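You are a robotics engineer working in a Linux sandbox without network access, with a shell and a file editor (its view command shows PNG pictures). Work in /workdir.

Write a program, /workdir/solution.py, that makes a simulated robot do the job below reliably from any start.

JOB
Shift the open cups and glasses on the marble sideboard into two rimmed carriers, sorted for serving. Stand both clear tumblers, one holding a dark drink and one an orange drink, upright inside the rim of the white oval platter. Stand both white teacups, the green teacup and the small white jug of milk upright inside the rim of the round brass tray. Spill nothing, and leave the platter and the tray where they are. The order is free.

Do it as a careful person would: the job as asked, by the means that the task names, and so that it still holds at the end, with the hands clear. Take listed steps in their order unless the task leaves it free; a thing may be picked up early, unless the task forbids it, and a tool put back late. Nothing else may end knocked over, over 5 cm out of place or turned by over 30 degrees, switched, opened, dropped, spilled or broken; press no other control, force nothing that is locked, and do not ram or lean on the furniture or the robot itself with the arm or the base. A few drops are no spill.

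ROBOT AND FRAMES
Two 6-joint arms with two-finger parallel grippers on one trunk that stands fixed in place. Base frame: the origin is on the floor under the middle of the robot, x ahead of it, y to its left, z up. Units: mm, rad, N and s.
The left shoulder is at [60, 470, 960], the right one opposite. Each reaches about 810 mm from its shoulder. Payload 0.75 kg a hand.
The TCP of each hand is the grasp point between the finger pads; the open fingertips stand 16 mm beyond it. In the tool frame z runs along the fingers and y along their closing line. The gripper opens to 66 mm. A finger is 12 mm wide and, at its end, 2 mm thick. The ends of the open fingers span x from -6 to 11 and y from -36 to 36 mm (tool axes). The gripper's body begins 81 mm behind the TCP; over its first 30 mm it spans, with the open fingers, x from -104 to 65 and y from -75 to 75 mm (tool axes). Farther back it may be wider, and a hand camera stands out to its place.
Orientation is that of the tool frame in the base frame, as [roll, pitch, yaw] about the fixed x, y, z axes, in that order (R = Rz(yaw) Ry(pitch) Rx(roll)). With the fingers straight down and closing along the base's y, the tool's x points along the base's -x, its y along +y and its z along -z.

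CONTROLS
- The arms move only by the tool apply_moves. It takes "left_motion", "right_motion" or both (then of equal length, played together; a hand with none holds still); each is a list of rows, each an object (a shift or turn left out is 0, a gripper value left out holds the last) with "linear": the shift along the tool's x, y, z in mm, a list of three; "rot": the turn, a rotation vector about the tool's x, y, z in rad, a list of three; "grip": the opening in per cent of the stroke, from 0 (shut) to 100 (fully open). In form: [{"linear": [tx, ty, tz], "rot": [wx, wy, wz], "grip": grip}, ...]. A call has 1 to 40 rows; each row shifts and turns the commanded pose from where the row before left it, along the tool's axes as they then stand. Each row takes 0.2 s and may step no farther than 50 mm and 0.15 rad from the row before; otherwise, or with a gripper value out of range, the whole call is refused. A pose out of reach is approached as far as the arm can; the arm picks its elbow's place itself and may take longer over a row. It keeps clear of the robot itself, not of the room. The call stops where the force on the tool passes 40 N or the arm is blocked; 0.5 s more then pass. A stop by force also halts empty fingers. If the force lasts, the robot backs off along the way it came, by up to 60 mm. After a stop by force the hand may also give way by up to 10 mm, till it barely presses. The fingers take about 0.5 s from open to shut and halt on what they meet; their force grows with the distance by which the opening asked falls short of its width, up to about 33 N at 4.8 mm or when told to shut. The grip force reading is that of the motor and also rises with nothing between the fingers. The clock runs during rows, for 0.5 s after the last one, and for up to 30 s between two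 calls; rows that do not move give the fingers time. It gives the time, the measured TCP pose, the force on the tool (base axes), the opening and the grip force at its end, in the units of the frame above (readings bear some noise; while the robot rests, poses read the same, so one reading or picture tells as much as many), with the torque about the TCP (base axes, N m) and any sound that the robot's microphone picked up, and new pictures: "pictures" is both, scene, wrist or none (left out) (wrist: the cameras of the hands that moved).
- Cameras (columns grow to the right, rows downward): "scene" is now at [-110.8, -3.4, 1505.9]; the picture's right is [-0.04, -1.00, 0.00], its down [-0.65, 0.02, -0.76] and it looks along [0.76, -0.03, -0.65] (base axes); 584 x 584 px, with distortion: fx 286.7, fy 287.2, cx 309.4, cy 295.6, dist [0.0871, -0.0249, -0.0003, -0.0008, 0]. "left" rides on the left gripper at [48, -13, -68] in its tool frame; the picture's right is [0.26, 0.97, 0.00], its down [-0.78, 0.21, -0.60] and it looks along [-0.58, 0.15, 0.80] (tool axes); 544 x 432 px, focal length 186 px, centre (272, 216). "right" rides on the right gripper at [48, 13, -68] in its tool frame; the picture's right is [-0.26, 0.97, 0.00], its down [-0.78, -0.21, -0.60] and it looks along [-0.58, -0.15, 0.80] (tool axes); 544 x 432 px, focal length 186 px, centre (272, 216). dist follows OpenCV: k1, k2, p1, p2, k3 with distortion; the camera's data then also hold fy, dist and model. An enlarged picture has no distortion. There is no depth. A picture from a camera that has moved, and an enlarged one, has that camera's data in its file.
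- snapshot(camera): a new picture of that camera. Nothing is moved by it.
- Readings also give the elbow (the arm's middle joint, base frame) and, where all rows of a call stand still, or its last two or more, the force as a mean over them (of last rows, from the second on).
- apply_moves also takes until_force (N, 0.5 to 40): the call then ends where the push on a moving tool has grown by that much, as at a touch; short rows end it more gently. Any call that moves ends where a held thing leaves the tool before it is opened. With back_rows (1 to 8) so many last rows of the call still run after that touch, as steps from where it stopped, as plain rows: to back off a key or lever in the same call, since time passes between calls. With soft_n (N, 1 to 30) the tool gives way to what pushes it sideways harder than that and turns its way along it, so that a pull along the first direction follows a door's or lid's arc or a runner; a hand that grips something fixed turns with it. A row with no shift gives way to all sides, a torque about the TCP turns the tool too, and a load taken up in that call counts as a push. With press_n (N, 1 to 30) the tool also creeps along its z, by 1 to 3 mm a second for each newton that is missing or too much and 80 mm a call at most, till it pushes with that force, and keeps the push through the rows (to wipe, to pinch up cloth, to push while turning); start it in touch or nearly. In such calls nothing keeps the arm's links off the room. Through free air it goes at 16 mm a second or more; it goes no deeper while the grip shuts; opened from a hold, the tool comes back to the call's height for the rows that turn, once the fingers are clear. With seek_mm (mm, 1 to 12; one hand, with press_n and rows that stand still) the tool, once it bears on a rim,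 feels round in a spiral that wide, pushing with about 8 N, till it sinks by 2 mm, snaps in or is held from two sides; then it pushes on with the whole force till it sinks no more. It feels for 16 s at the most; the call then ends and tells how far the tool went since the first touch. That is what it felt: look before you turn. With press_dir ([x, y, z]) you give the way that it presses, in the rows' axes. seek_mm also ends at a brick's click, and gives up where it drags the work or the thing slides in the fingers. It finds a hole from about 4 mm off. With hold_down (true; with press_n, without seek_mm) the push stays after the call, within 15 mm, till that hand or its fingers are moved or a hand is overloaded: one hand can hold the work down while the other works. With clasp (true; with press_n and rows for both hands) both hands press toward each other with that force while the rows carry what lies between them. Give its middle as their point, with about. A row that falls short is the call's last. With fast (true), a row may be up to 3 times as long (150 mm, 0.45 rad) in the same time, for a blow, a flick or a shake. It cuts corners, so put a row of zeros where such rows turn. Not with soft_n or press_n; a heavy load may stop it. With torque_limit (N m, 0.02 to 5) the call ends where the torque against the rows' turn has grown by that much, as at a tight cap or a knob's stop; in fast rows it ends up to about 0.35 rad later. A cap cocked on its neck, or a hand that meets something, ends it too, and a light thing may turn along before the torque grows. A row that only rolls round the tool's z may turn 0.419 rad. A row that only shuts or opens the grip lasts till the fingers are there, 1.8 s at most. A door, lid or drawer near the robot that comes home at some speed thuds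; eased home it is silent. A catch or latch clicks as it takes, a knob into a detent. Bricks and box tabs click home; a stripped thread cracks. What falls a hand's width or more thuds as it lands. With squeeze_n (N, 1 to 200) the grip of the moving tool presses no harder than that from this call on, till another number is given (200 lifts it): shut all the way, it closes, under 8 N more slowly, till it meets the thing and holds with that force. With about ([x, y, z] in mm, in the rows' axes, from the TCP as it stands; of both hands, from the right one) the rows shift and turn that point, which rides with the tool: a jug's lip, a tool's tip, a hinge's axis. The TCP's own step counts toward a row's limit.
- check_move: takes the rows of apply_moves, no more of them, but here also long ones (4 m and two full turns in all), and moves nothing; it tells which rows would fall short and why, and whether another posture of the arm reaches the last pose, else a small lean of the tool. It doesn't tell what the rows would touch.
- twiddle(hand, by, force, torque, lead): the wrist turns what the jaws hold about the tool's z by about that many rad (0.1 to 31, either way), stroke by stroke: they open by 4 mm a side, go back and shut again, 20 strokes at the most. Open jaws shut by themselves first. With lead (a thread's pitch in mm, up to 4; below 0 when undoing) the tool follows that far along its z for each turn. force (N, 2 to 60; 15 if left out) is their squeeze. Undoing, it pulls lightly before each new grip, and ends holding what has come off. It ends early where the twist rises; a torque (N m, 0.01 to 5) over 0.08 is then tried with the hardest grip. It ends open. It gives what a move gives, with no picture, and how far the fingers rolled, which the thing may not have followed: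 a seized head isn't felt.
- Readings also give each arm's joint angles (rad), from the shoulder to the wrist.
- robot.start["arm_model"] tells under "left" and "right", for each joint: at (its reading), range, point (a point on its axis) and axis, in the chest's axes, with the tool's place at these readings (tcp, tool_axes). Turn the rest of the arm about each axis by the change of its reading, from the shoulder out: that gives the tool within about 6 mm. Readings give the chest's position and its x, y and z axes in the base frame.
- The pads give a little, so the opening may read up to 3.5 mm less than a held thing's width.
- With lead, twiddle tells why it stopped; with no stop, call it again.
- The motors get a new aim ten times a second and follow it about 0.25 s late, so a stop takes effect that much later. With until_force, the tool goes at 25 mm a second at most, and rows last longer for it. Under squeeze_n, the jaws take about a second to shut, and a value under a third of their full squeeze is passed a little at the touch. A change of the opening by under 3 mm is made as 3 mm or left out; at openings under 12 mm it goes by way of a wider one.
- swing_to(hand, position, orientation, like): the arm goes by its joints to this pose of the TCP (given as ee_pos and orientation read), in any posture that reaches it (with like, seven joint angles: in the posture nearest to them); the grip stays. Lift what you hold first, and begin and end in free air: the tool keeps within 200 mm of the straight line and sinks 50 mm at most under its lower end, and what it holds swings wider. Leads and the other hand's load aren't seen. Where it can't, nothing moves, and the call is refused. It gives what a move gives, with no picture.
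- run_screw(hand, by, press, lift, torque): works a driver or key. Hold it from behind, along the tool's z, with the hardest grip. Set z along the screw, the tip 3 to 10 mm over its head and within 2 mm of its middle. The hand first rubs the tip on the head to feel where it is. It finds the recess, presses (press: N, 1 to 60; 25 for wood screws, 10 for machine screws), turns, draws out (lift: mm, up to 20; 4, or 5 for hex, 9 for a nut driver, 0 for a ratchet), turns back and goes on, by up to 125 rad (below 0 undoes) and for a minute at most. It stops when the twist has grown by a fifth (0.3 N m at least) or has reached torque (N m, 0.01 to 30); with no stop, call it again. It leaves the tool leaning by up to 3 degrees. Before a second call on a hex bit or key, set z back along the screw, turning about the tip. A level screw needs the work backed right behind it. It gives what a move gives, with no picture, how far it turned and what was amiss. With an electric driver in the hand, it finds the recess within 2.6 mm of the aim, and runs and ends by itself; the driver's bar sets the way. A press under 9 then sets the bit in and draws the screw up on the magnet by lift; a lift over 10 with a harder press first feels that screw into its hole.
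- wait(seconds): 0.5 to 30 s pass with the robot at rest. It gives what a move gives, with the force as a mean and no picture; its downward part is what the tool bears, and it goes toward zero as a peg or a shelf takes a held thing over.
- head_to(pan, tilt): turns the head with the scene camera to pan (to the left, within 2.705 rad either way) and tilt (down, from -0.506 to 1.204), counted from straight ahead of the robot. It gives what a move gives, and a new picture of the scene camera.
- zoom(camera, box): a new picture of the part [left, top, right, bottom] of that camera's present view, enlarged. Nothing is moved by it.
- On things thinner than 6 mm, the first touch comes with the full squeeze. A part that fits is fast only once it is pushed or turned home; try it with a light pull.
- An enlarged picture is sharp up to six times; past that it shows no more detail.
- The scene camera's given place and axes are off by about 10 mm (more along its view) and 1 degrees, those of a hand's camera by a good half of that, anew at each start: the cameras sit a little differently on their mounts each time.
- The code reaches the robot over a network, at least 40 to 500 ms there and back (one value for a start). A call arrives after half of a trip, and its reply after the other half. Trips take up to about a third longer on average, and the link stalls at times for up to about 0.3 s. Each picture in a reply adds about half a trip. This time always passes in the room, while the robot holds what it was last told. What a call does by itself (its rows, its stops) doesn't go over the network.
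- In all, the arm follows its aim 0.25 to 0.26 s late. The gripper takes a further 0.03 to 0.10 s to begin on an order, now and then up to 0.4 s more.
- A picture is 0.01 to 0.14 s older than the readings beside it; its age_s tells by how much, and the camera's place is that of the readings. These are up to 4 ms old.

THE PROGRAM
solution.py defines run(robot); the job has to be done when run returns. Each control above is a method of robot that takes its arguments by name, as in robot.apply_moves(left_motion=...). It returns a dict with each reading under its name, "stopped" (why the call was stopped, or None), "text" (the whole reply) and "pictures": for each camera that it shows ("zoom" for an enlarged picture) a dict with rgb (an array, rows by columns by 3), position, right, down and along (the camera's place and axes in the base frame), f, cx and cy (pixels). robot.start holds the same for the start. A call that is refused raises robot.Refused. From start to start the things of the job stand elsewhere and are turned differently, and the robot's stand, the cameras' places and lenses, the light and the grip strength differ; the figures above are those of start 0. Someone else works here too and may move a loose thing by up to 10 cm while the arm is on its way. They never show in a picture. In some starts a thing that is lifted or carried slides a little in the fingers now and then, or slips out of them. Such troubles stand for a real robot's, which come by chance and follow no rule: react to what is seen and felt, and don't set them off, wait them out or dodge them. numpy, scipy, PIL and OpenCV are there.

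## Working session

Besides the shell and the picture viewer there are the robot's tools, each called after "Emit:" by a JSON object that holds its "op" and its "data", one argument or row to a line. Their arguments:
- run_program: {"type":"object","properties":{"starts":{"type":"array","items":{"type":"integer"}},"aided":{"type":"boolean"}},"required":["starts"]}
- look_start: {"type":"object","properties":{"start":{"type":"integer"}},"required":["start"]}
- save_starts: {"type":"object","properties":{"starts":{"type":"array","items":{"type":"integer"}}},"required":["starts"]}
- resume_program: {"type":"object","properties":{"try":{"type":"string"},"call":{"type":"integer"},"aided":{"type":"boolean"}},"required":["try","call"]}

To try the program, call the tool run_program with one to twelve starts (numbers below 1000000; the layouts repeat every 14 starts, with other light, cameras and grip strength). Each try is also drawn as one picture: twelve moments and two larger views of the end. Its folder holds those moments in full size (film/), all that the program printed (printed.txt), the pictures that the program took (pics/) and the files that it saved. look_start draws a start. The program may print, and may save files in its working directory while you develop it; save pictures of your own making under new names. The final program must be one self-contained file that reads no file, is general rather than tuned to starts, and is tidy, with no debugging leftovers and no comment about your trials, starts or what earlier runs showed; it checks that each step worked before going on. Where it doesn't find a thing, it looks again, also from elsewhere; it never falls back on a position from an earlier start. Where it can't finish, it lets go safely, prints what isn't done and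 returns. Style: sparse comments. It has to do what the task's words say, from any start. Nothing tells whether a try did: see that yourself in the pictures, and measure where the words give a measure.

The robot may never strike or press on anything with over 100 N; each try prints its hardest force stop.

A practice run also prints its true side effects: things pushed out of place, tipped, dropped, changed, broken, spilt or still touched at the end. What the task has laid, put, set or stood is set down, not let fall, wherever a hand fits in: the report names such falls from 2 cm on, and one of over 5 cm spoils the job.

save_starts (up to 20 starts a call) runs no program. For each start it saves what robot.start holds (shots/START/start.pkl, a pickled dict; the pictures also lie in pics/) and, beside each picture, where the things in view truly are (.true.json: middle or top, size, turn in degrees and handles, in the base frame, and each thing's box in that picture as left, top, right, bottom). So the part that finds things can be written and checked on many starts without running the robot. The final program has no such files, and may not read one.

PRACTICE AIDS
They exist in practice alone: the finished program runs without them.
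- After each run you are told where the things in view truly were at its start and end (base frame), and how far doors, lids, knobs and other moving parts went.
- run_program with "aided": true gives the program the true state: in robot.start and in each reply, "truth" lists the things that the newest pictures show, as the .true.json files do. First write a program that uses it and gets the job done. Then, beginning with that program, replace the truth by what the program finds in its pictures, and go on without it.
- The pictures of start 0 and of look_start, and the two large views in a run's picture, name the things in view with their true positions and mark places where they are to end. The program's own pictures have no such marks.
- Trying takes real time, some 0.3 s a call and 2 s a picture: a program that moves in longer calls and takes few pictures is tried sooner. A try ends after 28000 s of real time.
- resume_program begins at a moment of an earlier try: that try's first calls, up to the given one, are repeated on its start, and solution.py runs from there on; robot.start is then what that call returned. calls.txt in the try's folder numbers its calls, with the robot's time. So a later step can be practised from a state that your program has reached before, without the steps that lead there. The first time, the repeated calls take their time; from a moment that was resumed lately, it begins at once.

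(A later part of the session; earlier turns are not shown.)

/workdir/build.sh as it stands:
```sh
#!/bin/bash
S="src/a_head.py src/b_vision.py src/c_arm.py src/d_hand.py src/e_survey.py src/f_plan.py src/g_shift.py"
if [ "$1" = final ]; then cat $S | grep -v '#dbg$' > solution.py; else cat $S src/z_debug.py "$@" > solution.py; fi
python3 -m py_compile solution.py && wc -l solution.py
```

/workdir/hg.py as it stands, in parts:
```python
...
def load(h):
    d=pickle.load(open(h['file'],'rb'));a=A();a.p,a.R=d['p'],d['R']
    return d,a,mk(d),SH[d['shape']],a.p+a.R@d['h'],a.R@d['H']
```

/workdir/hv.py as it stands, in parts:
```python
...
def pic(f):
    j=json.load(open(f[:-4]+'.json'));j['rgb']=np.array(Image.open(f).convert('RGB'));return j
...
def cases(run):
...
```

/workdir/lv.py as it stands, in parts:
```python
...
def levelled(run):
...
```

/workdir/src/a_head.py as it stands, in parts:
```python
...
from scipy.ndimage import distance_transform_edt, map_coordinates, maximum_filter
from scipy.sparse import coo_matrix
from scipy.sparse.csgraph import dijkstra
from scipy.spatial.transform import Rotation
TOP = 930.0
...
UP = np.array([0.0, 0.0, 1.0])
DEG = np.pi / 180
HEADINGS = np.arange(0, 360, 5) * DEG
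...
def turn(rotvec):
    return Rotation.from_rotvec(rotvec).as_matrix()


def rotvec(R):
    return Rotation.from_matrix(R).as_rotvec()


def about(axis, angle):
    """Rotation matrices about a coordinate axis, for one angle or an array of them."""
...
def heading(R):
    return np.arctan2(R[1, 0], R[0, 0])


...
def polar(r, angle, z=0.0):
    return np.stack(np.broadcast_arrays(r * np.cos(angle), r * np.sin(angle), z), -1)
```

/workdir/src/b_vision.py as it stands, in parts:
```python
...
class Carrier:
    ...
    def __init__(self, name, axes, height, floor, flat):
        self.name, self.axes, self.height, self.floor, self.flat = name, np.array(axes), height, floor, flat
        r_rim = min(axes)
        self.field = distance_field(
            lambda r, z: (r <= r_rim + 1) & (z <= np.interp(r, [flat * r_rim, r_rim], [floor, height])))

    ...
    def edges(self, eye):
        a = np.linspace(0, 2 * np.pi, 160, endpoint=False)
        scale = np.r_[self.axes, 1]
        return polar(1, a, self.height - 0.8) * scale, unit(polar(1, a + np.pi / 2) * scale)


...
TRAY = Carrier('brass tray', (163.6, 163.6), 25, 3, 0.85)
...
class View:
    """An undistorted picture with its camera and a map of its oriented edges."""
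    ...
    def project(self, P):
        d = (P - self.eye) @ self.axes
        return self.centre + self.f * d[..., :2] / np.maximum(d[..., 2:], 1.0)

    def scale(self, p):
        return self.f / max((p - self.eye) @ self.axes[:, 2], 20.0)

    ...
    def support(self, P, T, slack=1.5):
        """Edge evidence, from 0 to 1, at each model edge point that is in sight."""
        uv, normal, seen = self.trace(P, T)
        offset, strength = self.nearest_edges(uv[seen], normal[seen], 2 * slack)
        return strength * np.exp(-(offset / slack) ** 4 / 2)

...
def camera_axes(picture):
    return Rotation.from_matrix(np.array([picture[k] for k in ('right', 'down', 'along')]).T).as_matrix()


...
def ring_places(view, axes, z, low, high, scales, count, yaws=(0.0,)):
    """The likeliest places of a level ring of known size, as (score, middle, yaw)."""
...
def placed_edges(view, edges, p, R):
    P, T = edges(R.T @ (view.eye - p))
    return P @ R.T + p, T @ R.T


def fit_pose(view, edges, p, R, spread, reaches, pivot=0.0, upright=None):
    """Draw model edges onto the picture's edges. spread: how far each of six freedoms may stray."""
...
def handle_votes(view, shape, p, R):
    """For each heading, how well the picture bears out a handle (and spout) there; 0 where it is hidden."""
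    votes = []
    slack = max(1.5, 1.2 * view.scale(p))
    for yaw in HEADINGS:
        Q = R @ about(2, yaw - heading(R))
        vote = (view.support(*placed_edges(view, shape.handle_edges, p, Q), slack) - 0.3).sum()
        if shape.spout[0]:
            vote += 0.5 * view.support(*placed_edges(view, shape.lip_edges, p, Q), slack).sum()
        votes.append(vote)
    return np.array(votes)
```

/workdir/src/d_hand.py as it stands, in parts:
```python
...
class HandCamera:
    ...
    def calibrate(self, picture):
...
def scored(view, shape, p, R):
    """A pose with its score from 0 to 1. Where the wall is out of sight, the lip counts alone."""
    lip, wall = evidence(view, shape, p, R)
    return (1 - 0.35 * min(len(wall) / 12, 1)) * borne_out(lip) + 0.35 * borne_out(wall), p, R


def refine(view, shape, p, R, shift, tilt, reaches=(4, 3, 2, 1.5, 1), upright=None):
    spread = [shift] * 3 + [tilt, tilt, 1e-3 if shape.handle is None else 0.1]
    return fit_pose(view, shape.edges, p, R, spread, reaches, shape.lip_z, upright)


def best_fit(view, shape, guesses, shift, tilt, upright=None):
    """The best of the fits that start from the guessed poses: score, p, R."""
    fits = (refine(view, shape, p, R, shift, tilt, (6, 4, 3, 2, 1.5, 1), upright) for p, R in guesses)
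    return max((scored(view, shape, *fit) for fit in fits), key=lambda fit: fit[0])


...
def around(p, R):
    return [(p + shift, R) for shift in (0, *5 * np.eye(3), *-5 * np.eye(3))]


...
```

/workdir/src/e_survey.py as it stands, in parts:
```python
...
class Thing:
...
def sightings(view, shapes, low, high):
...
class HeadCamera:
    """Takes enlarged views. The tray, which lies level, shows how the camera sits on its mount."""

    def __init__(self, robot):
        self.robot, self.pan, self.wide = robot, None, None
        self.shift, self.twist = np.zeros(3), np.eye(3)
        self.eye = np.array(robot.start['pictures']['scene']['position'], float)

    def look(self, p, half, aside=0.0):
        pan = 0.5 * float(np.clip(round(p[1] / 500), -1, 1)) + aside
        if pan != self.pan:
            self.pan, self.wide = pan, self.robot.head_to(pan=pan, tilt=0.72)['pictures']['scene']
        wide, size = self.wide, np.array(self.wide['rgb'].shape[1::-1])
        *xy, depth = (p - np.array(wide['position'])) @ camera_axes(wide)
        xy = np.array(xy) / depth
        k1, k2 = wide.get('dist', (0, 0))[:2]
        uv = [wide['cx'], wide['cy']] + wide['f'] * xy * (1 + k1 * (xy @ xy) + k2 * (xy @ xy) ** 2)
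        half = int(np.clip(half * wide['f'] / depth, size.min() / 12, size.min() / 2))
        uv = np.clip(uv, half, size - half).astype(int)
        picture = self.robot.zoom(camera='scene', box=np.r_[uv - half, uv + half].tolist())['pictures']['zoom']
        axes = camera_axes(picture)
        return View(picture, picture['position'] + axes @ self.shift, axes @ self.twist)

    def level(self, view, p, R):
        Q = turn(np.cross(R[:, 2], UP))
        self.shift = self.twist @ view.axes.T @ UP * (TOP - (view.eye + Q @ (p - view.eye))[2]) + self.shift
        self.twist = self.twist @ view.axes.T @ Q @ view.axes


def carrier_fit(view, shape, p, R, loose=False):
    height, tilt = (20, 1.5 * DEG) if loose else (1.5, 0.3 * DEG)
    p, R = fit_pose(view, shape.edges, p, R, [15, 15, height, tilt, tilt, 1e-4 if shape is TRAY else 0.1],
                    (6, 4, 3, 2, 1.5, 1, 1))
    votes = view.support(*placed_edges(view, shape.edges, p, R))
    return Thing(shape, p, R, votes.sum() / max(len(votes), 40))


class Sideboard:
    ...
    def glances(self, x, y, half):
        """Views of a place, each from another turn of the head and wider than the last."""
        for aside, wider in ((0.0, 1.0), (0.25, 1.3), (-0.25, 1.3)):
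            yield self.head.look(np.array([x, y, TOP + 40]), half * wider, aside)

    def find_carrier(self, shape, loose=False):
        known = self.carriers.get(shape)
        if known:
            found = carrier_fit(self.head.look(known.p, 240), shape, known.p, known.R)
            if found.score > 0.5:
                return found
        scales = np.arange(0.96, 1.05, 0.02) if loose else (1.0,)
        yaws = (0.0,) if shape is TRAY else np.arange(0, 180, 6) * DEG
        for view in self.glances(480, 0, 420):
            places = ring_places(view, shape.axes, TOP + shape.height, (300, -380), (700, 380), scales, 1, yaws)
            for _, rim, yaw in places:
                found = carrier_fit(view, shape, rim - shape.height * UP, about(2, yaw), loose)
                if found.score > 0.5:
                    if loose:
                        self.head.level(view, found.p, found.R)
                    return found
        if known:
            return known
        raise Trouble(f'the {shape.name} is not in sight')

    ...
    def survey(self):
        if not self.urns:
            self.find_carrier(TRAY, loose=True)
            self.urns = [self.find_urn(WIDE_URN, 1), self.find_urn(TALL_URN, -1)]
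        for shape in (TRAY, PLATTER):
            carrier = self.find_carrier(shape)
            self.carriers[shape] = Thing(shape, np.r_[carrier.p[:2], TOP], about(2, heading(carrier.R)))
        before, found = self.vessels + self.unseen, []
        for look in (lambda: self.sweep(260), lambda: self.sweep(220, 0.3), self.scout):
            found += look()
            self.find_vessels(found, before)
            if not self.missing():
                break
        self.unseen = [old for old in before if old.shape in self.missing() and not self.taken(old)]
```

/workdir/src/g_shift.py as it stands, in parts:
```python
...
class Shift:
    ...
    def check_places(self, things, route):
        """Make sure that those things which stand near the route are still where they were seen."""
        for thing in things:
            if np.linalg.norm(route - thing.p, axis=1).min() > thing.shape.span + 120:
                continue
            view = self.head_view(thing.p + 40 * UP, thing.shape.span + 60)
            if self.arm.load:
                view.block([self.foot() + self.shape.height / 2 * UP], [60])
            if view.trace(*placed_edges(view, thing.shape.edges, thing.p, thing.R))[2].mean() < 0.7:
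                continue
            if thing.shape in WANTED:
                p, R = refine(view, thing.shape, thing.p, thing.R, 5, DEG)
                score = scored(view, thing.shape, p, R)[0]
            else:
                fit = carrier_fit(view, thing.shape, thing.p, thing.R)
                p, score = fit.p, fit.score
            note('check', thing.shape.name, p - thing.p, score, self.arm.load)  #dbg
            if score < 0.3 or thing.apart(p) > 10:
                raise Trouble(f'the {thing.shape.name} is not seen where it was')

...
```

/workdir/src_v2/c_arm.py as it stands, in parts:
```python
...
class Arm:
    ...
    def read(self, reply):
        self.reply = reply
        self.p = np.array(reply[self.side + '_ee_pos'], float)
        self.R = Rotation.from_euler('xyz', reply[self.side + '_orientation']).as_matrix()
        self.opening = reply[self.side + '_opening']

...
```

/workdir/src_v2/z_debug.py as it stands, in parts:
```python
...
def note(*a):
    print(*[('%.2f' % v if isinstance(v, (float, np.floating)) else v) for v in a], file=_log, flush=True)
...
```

```bash
cd /workdir; cat > /tmp/t.py <<'EOF'
__name__='x'
exec(open('lv.py').read())
from scipy.optimize import least_squares
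def truths(start):
    out=[]
    for f in glob.glob(f'shots/{start%14}/pics/000_*.true.json'):
        for t in json.load(open(f))['things']:
            if t['name'] in('teacup','milk jug','tumbler') and 'centre' in t:
                y=t['yaw']*DEG;p=np.array(t['centre'])-polar({'teacup':13,'milk jug':20,'tumbler':0}[t['name']],y);p[2]=TOP
                if not any(np.linalg.norm(p-o[1])<3 for o in out): out.append((t['name'],p,y))
    return out
def calib(S):
    rays=[(view,(placed_edges(view,TRAY.edges,t.p,t.R)[0]-view.eye)@view.axes) for view,t in S]
    def misfit(x):
        out=[x[:6]/15]
        for view,ray in rays:
            eye,way=view.eye+view.axes@x[:3],ray@(view.axes@turn(x[3:6]/600)).T
            rim=eye+way*((TOP+TRAY.height-.8-eye[2])/way[:,2:])
            out.append((np.linalg.norm(rim[:,:2]-x[6:],axis=1)-TRAY.axes[0])/3)
        return np.concatenate(out)
    r=least_squares(misfit,np.r_[np.zeros(6),S[0][1].p[:2]]);x=r.x
    return x[:3],turn(x[3:6]/600),x[6:],3*r.fun[6:].std()
for s in(52,54,56,58,60,62):
    zs=sorted(glob.glob(f'runs/019_start{s}/pics/*_zoom.png'))
    mkv,found,_,_=levelled(f'019_start{s}')
    S=[]
    for f in zs[1:]:
        v=View(pic(f))
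        (_,rim,yaw),=ring_places(v,TRAY.axes,TOP+25,found.p-50,found.p+50,np.arange(.96,1.05,.02),1)
        S.append((v,carrier_fit(v,TRAY,rim-25*UP,np.eye(3),True)))
    print(s,[round(t.score,2) for v,t in S])
    T=truths(s);run=f'017_start{s}';C=cases(run)
    first=min(int(os.path.basename(h['file']).split('_')[0]) for h in C)
    sv=sorted(f for f in glob.glob(f'runs/{run}/pics/*_zoom.png') if int(os.path.basename(f).split('_')[0])<first)[-6:]
    for name,sel in(('old',None),('3x.5',[0,1,2]),('3x.7',[0,3,4])):
        if sel:
            sh,tw,c,res=calib([S[k] for k in sel])
            def mkv(f):
                P=pic(f);ax=camera_axes(P);return View(P,P['position']+ax@sh,ax@tw)
            print('   ',name,sh,rotvec(tw)/DEG,c,round(res,2))
        E=[];Pp=[]
        for f in sv:
            view=mkv(f)
            for n,p,y in T:
                uv=view.project(p+40*UP)
                if (uv<60).any() or (uv>view.rgb.shape[0]-60).any(): continue
                t=max(sightings(view,[SH[n]],p-45,p+45),key=lambda t:t.score)
                if t.score>.5: E.append(t.p-p);Pp.append(p)
        E,Pp=np.array(E),np.array(Pp)
        J=np.cross(UP,Pp-[-150,0,0])[:,:2].ravel();a=J@E[:,:2].ravel()/(J@J)
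        Er=E[:,:2]-(a*J).reshape(-1,2)
        print('   ',name,len(E),'mean',E.mean(0),'sd',E.std(0),'max',np.abs(E).max(0),'yaw',round(a/DEG,2),'less yaw: mean',Er.mean(0),'sd',Er.std(0))
EOF
python3 - < /tmp/t.py
```

```text
52 [np.float64(0.98), np.float64(0.96), np.float64(0.98), np.float64(0.65), np.float64(0.96)]
    old 10 mean [-12.7  -6.1   1.5] sd [4.8 6.3 1.5] max [20.3 12.8  4. ] yaw -0.54 less yaw: mean [-12.8  -0.3] sd [2.1 6.3]
    3x.5 [ 5.6  3.8 17.9] [-0.9  0.  -0.1] [517.9 128.8] 0.05
    3x.5 10 mean [ -4.6 -10.2   1.2] sd [6.3 2.  1.6] max [13.7 13.4  3.4] yaw -0.86 less yaw: mean [-4.7 -0.9] sd [2.  1.9]
    3x.7 [ 21.6 -49.3  11.2] [-3.4 -1.   0.6] [539.3 133.2] 4.71
    3x.7 10 mean [15.2 -9.5  2.8] sd [10.4 10.5  1.3] max [27.5 22.   5.8] yaw -1.02 less yaw: mean [15.   1.4] sd [ 3.5 10.6]
54 [np.float64(0.81), np.float64(0.98), np.float64(0.97), np.float64(0.83), np.float64(0.97)]
    old 9 mean [-24.2   6.   -0.1] sd [ 3.5 13.7  1.3] max [30.9 17.4  1.8] yaw 0.03 less yaw: mean [-24.3   5.7] sd [ 3.3 13.7]
    3x.5 [ -1.3 -13.2   6.5] [ 0.6 -0.2  0.2] [412.2  99.5] 1.53
    3x.5 8 mean [-3.6 11.2  0.6] sd [6.8 3.6 1.6] max [13.  15.7  3.8] yaw 0.98 less yaw: mean [-6.1  2.2] sd [1.9 3.1]
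    3x.7 [ -5.1 -12.8   7.5] [ 0.6 -0.   0.2] [410.7 100.9] 1.16
    3x.7 8 mean [-3.4 12.7 -0.6] sd [7.9 3.7 1.2] max [14.2 17.3  2.3] yaw 1.13 less yaw: mean [-6.2  2.3] sd [2.  3.1]
56 [np.float64(0.81), np.float64(0.96), np.float64(0.8), np.float64(0.96), np.float64(0.78)]
    old 11 mean [-15.2  -5.3   0.5] sd [5.2 8.5 2. ] max [22.5 17.8  4.2] yaw -0.63 less yaw: mean [-14.4   1.5] sd [1.6 8.5]
    3x.5 [  8.2 -10.2  -1. ] [ 0.3 -0.1 -0.1] [513.6  76.8] 0.95
    3x.5 12 mean [ -5.4 -11.6  -0.7] sd [7.9 4.5 1.6] max [15.9 18.2  3.6] yaw -1.06 less yaw: mean [-4.7 -0.3] sd [1.5 4.4]
    3x.7 [ 5.7 -5.6  0.1] [ 0.5 -0.  -0.1] [512.1  78.7] 1.12
    3x.7 12 mean [-6.1 -9.9 -1. ] sd [7.2 4.9 1.4] max [15.5 17.2  3.5] yaw -0.93 less yaw: mean [-5.5  0. ] sd [1.4 4.8]
58 [np.float64(0.95), np.float64(0.93), np.float64(0.95), np.float64(0.98), np.float64(0.96)]
    old 9 mean [-13.1  -0.8   1.8] sd [2.1 8.1 1.5] max [15.8  9.6  4.2] yaw 0.08 less yaw: mean [-13.   -1.7] sd [2.2 8. ]
    3x.5 [ 2.2 -1.  17. ] [-0.3 -0.6  0.6] [518.2 188.6] 0.09
    3x.5 9 mean [-3.2 -1.4  1.4] sd [2.1 3.2 1.4] max [6.2 5.8 3.3] yaw -0.08 less yaw: mean [-3.3 -0.4] sd [1.9 3.3]
    3x.7 [-1.8  5.2 18.5] [ 0.  -0.5  0.6] [515.5 189.8] 0.73
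    3x.7 9 mean [-4.2  0.2  0.6] sd [1.9 3.5 1.1] max [5.9 4.6 2. ] yaw 0.05 less yaw: mean [-4.1 -0.4] sd [2.  3.5]
60 [np.float64(0.97), np.float64(0.94), np.float64(0.97), np.float64(0.97), np.float64(0.97)]
    old 11 mean [-28.1  -0.9   1.6] sd [ 1.7 13.5  1.5] max [30.6 16.9  3.5] yaw 0.08 less yaw: mean [-28.1  -1.7] sd [ 1.5 13.5]
    3x.5 [ 4.7 -7.1 15.3] [ 0.1  0.3 -0.5] [516.  186.6] 0.13
    3x.5 11 mean [-4.7 -2.8  0.9] sd [1.  2.5 1.1] max [7.2 6.7 2.7] yaw -0.18 less yaw: mean [-4.8 -0.9] sd [1.2 2.5]
    3x.7 [ 2.6 -3.2 16.4] [ 0.4  0.4 -0.5] [514.5 187.5] 0.53
    3x.7 11 mean [-5.1 -1.8  0.4] sd [1.1 2.8 1.4] max [7.1 5.7 1.8] yaw -0.09 less yaw: mean [-5.2 -0.9] sd [1.4 2.8]
62 [np.float64(0.98), np.float64(0.97), np.float64(0.96), np.float64(0.97), np.float64(0.95)]
    old 10 mean [12.9 -8.4  1.1] sd [3.5 6.8 1.3] max [18.6 15.4  4. ] yaw -0.59 less yaw: mean [13.3 -2.1] sd [2.  6.8]
    3x.5 [ -6.1  -0.5 -20.8] [-0.5 -0.5  0.7] [517.8  86.4] 0.11
    3x.5 10 mean [-2.3 -2.2  0.7] sd [1.6 2.2 1.4] max [4.  5.8 3. ] yaw -0.19 less yaw: mean [-2.2 -0.2] sd [1.4 2.1]
    3x.7 [ -5.6  -0.2 -20.7] [-0.5 -0.6  0.8] [518.   86.3] 0.09
    3x.7 10 mean [-2.2 -2.4  0.7] sd [1.7 2.2 1.4] max [4.  6.  3.1] yaw -0.2 less yaw: mean [-2.  -0.2] sd [1.5 2.1]
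```

```bash
cd /workdir; cat > /tmp/t2.py <<'EOF'
__name__='x'
exec(open('lv.py').read())
for s in(52,54,56,58,60,62):
    zs=sorted(glob.glob(f'runs/019_start{s}/pics/*_zoom.png'))
    mkv,found,_,_=levelled(f'019_start{s}')
    for f in zs[:4]:
        v=View(pic(f));t0=time.time()
        (_,rim,yaw),=ring_places(v,TRAY.axes,TOP+25,found.p-50,found.p+50,np.arange(.96,1.05,.02),1)
        p=rim-25*UP
        a=carrier_fit(v,TRAY,p,np.eye(3),True)
        b=max((carrier_fit(v,TRAY,q,Q,True) for q,Q in around(p,np.eye(3))),key=lambda t:t.score)
        c=max((carrier_fit(v,TRAY,q,Q,True) for q,Q in around(a.p,a.R)),key=lambda t:t.score)
        print(s,np.round([a.score,b.score,c.score],2).tolist(),a.p,b.p,c.p,rotvec(b.R)/DEG,round(time.time()-t0,1))
EOF
python3 - < /tmp/t2.py
```

```text
52 [0.97, 0.97, 0.97] [516.5 134.8 953.8] [516.5 134.9 953.8] [516.6 134.9 953.8] [ 0.2 -0.9  0. ] 0.7
52 [0.98, 0.98, 0.98] [516.  134.6 954.6] [516.  134.6 954.6] [516.  134.6 954.5] [ 0.1 -0.9 -0. ] 0.7
52 [0.96, 0.97, 0.97] [519.8 134.9 952.7] [519.8 134.9 952.8] [520.1 135.  952.8] [-0.3 -0.9 -0. ] 0.8
52 [0.98, 0.98, 0.98] [512.7 132.7 953.7] [512.7 132.7 953.7] [512.7 132.6 953.7] [ 0.5 -0.7  0. ] 0.7
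54 [0.77, 0.95, 0.95] [390.   94.3 918.5] [395.8  96.5 916.1] [395.8  96.5 916.1] [-0.4  0.6  0. ] 0.7
54 [0.81, 0.98, 0.97] [390.   94.3 919. ] [395.3  96.2 916.6] [395.3  96.2 916.6] [-0.3  0.6  0. ] 0.8
54 [0.98, 0.98, 0.98] [396.4 106.1 916.2] [396.4 106.1 916.2] [396.3 106.1 916.3] [0.  0.7 0. ] 0.8
54 [0.97, 0.97, 0.97] [399.5  87.5 918.8] [399.5  87.5 918.8] [399.5  87.5 918.8] [-0.7  0.4 -0. ] 0.8
56 [0.85, 0.98, 0.98] [509.3  83.6 914.6] [510.6  83.4 915.3] [510.8  83.4 915.2] [ 0.2  0.6 -0. ] 0.5
56 [0.81, 0.97, 0.97] [506.3  83.2 916.6] [510.2  83.5 915.9] [510.3  83.5 915.8] [ 0.1  0.6 -0. ] 0.7
56 [0.96, 0.97, 0.97] [511.5  86.9 918.8] [511.6  87.  918.8] [511.6  87.  918.8] [0.5 0.4 0. ] 0.7
56 [0.8, 0.98, 0.98] [505.9  79.2 916.1] [509.8  79.1 915.5] [509.8  79.1 915.4] [-0.2  0.6 -0. ] 0.7
58 [0.98, 0.98, 0.98] [509.4 182.  939.9] [509.4 182.1 939.8] [509.4 182.1 939.8] [-0.9 -0.2  0. ] 0.7
58 [0.95, 0.95, 0.95] [508.2 181.7 940.9] [508.2 181.7 940.9] [508.2 181.7 940.9] [-0.9 -0.3 -0. ] 0.8
58 [0.93, 0.93, 0.93] [506.8 187.4 934.6] [506.8 187.4 934.6] [506.8 187.4 934.6] [-0.9  0.1 -0. ] 0.8
58 [0.95, 0.95, 0.95] [512.5 177.6 946.8] [512.5 177.6 946.8] [512.5 177.6 946.7] [-0.6 -0.7 -0. ] 0.7
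60 [0.97, 0.97, 0.97] [499.9 196.9 934.1] [500.  196.9 934. ] [500.  196.9 934. ] [ 0.6  0.2 -0. ] 0.7
60 [0.97, 0.98, 0.98] [499.1 196.5 935. ] [499.1 196.5 935. ] [499.1 196.5 935. ] [0.6 0.2 0. ] 0.7
60 [0.94, 0.94, 0.94] [506.6 203.6 938.4] [506.6 203.6 938.4] [506.6 203.6 938.4] [ 0.6 -0.3  0. ] 0.7
60 [0.97, 0.97, 0.97] [495.7 186.6 931.7] [495.7 186.6 931.7] [495.7 186.6 931.7] [0.4 0.4 0. ] 0.7
62 [0.96, 0.96, 0.96] [539.2  72.  919. ] [539.1  72.  919. ] [539.2  72.  919. ] [-0.8 -0.4  0. ] 0.6
62 [0.98, 0.98, 0.98] [538.4  72.  920. ] [538.4  72.  920. ] [538.5  72.1 919.9] [-1.  -0.5  0. ] 0.7
62 [0.97, 0.97, 0.97] [527.8  63.9 914. ] [527.8  63.9 914. ] [527.8  63.9 914. ] [-1.  0. -0.] 0.8
62 [0.96, 0.96, 0.97] [543.5  83.6 925.1] [543.5  83.6 925.1] [543.8  83.7 924.9] [-0.6 -0.9 -0. ] 0.7
```

```bash
cd /workdir; rm -rf src_v3; cp -r src src_v3; python3 - <<'EOF'
def sub(f, a, b):
    s=open(f).read(); assert s.count(a)==1, (f,a,s.count(a)); open(f,'w').write(s.replace(a,b))
sub('src/a_head.py','from scipy.sparse import coo_matrix\n','from scipy.optimize import least_squares\nfrom scipy.sparse import coo_matrix\n')
sub('src/b_vision.py','''    slack = max(1.5, 1.2 * view.scale(p))
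    for yaw in HEADINGS:
        Q = R @ about(2, yaw - heading(R))
        vote = (view.support(*placed_edges(view, shape.handle_edges, p, Q), slack) - 0.3).sum()
        if shape.spout[0]:
            vote += 0.5 * view.support(*placed_edges(view, shape.lip_edges, p, Q), slack).sum()
''','''    for yaw in HEADINGS:
        Q = R @ about(2, yaw - heading(R))
        slack = max(1.5, 1.8 * view.scale(p + Q @ shape.loop[1]))
        vote = (view.support(*placed_edges(view, shape.handle_edges, p, Q), slack) - 0.3).sum()
        if shape.spout[0]:
            slack = max(1.5, 1.2 * view.scale(p))
            vote += 0.5 * view.support(*placed_edges(view, shape.lip_edges, p, Q), slack).sum()
''')
f='src/e_survey.py'
sub(f,'''    """Takes enlarged views. The tray, which lies level, shows how the camera sits on its mount."""''','''    """Takes enlarged views, corrected for how the camera sits on its mount."""''')
sub(f,'''    def level(self, view, p, R):
        Q = turn(np.cross(R[:, 2], UP))
        self.shift = self.twist @ view.axes.T @ UP * (TOP - (view.eye + Q @ (p - view.eye))[2]) + self.shift
        self.twist = self.twist @ view.axes.T @ Q @ view.axes


def carrier_fit(view, shape, p, R, loose=False):
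    height, tilt = (20, 1.5 * DEG) if loose else (1.5, 0.3 * DEG)
    p, R = fit_pose(view, shape.edges, p, R, [15, 15, height, tilt, tilt, 1e-4 if shape is TRAY else 0.1],
                    (6, 4, 3, 2, 1.5, 1, 1))
    votes = view.support(*placed_edges(view, shape.edges, p, R))
    return Thing(shape, p, R, votes.sum() / max(len(votes), 40))
''','''    def calibrate(self, tray):
        """Find the mount that makes the tray's rim the same level circle from three turns of the head."""
        rims = []
        for aside in (0.0, -0.5, 0.5):
            view = self.look(tray.p, 240, aside)
            found = carrier_sighting(view, TRAY, tray.p - 50, tray.p + 50, loose=True)
            if found.score > 0.9 * tray.score:
                rims.append((view, (placed_edges(view, TRAY.edges, found.p, found.R)[0] - view.eye) @ view.axes))

        def misfit(x):
            errors = [x[:3] / 15, x[3:6] / 1.5]
            for view, rays in rims:
                eye, ways = view.eye + view.axes @ x[:3], rays @ (view.axes @ turn(x[3:6] * DEG)).T
                rim = eye + ways * (TOP + TRAY.edge_z - eye[2]) / ways[:, 2:]
                errors.append((np.linalg.norm(rim[:, :2] - x[6:], axis=1) - TRAY.axes[0]) / 3)
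            return np.concatenate(errors)

        x = least_squares(misfit, np.r_[np.zeros(6), tray.p[:2]]).x
        self.shift, self.twist = x[:3], turn(x[3:6] * DEG)
        note('mount', len(rims), x, 3 * misfit(x)[6:].std())  #dbg


def carrier_fit(view, shape, p, R, loose=False):
    height, tilt = (20, 1.5 * DEG) if loose else (1.5, 0.3 * DEG)
    spread, fits = [15, 15, height, tilt, tilt, 1e-4 if shape is TRAY else 0.1], []
    for guess in around(p, R):
        pose = fit_pose(view, shape.edges, *guess, spread, (6, 4, 3, 2, 1.5, 1, 1))
        votes = view.support(*placed_edges(view, shape.edges, *pose))
        fits.append(Thing(shape, *pose, votes.sum() / max(len(votes), 40)))
    return max(fits, key=lambda fit: fit.score)


def carrier_sighting(view, shape, low, high, loose=False):
    """The best fit of a carrier in a region; loose leaves its height and lean open."""
    scales = np.arange(0.96, 1.05, 0.02) if loose else (1.0,)
    yaws = (0.0,) if shape is TRAY else np.arange(0, 180, 6) * DEG
    _, rim, yaw = ring_places(view, shape.axes, TOP + shape.height, low, high, scales, 1, yaws)[0]
    return carrier_fit(view, shape, rim - shape.height * UP, about(2, yaw), loose)
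''')
sub(f,'''        scales = np.arange(0.96, 1.05, 0.02) if loose else (1.0,)
        yaws = (0.0,) if shape is TRAY else np.arange(0, 180, 6) * DEG
        for view in self.glances(480, 0, 420):
            places = ring_places(view, shape.axes, TOP + shape.height, (300, -380), (700, 380), scales, 1, yaws)
            for _, rim, yaw in places:
                found = carrier_fit(view, shape, rim - shape.height * UP, about(2, yaw), loose)
                if found.score > 0.5:
                    if loose:
                        self.head.level(view, found.p, found.R)
                    return found
''','''        for view in self.glances(480, 0, 420):
            found = carrier_sighting(view, shape, (300, -380), (700, 380), loose)
            if found.score > 0.5:
                return found
''')
sub(f,'''            self.find_carrier(TRAY, loose=True)
''','''            self.head.calibrate(self.find_carrier(TRAY, loose=True))
''')
sub('src/b_vision.py','''        r_rim = min(axes)
''','''        self.edge_z, r_rim = height - 0.8, min(axes)
''')
sub('src/b_vision.py','polar(1, a, self.height - 0.8) * scale','polar(1, a, self.edge_z) * scale')
sub('src/g_shift.py','''                p, R = refine(view, thing.shape, thing.p, thing.R, 5, DEG)
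                score = scored(view, thing.shape, p, R)[0]
''','''                score, p, _ = best_fit(view, thing.shape, around(thing.p, thing.R), 5, DEG)
''')
EOF
grep -n "refine(" src/*.py
```

```text
src/d_hand.py:88:def refine(view, shape, p, R, shift, tilt, reaches=(4, 3, 2, 1.5, 1), upright=None):
src/d_hand.py:95:    fits = (refine(view, shape, p, R, shift, tilt, (6, 4, 3, 2, 1.5, 1), upright) for p, R in guesses)
```

```bash
cd /workdir; python3 - <<'EOF'
def sub(f, a, b):
    s=open(f).read(); assert s.count(a)==1, (f,a,s.count(a)); open(f,'w').write(s.replace(a,b))
sub('src/d_hand.py','''def refine(view, shape, p, R, shift, tilt, reaches=(4, 3, 2, 1.5, 1), upright=None):
    spread = [shift] * 3 + [tilt, tilt, 1e-3 if shape.handle is None else 0.1]
    return fit_pose(view, shape.edges, p, R, spread, reaches, shape.lip_z, upright)


''','')
sub('src/d_hand.py','''    fits = (refine(view, shape, p, R, shift, tilt, (6, 4, 3, 2, 1.5, 1), upright) for p, R in guesses)
''','''    spread = [shift] * 3 + [tilt, tilt, 1e-3 if shape.handle is None else 0.1]
    fits = (fit_pose(view, shape.edges, p, R, spread, (6, 4, 3, 2, 1.5, 1), shape.lip_z, upright) for p, R in guesses)
''')
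EOF
./build.sh
cat runs/017_start*/log.txt | grep '^check' | awk '{n=$2; s=$(NF-1); if (s<0.55) print}' | sort | cut -c1-70 | head -40; for s in 53 58 60; do grep -B4 -A6 'TROUBLE.*slid' runs/017_start$s/log.txt | grep -v '^follow' | cut -c1-170; echo; done
```

```text
1464 solution.py
check teacup [1.  2.5 1.5] 0.52 0.33
check tumbler [ 0.6  3.4 -0.5] 0.41 0.00
check tumbler [ 0.7  1.2 -0.1] 0.25 0.21
check tumbler [ 1.   3.3 -0.7] 0.33 0.00
check tumbler [ 1.7  2.6 -0.6] 0.39 0.00
check tumbler [ 2.5  3.  -0.3] 0.30 0.00
check tumbler [-0.8  0.6 -0.2] 0.52 0.00
check tumbler [-1.4  0.4  0.9] 0.54 0.21
check tumbler [-1.5  0.7  0.2] 0.51 0.00
check tumbler [-2.9  1.   0.9] 0.54 0.00
check tumbler [0.2 0.6 0.6] 0.25 0.36
check tumbler [0.7 1.2 1.3] 0.20 0.00
check tumbler [1.1 1.5 0.7] 0.22 0.00
check tumbler [1.4 1.1 0.9] 0.21 0.00
check tumbler [1.8 1.  0.8] 0.22 0.00
hang 0.84 foot [-0.   1.4 -1.9] rot [-4.  -2.2 -0. ] open 6.00 depth 13.77 twist 4.31 
hang 0.85 foot [  9.1   6.3 -10.2] rot [ 6.7 -4.7 -0.6] open 3.80 depth 6.43 twist 3.87 
TROUBLE the teacup has slid in the fingers
down [543.1 220.4 946.9] -2.60 [1.5, -2.5, 4.9] 
down [542.8 221.1 943.3] -3.50 [0.4, -2.5, 5.7] 
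down [544.1 220.8 943.4] -0.20 [0.9, -2.8, 7.8] 
down [545.  220.6 943.3] -0.30 [1.5, -3.2, 9.1] 

hang 0.79 foot [-2.8 -1.3 -0.2] rot [2.3 1.2 0.1] open 5.20 depth 18.69 twist 2.43 
hang 0.86 foot [ -1.1  -3.2 -14.7] rot [-1.1  5.8 -1.2] open 2.40 depth 3.61 twist 4.02 
TROUBLE the teacup has slid in the fingers
down [552.1 272.8 952. ] -0.60 [3.2, -2.1, 9.7] 
down [552.7 272.9 951.7] -0.40 [0.4, -1.9, 10.0] 

steer 0.46 seen 0.17 expected [ 513.7 -141.9  949.6] err [15.  -7.6  0. ] lean [0.1 0.2 0. ] 
hang 0.74 foot [ 9.8  0.5 -4.1] rot [-0.3 -1.4 -0. ] open 4.30 depth 10.16 twist 3.92 
TROUBLE the tumbler has slid in the fingers
down [ 549.2 -107.5  942.5] -6.70 [9.4, 8.1, 4.2] 
down [ 549.6 -107.3  938.4] -4.10 [9.3, 8.1, 4.5] 
down [ 550.6 -106.8  936.5] -2.00 [18.2, 14.0, 11.9] 
down [ 550.9 -106.5  936.5] -0.10 [18.2, 13.5, 12.0] 
down [ 551.5 -106.2  936.6] 0.00 [16.5, 11.5, 14.6] 
```

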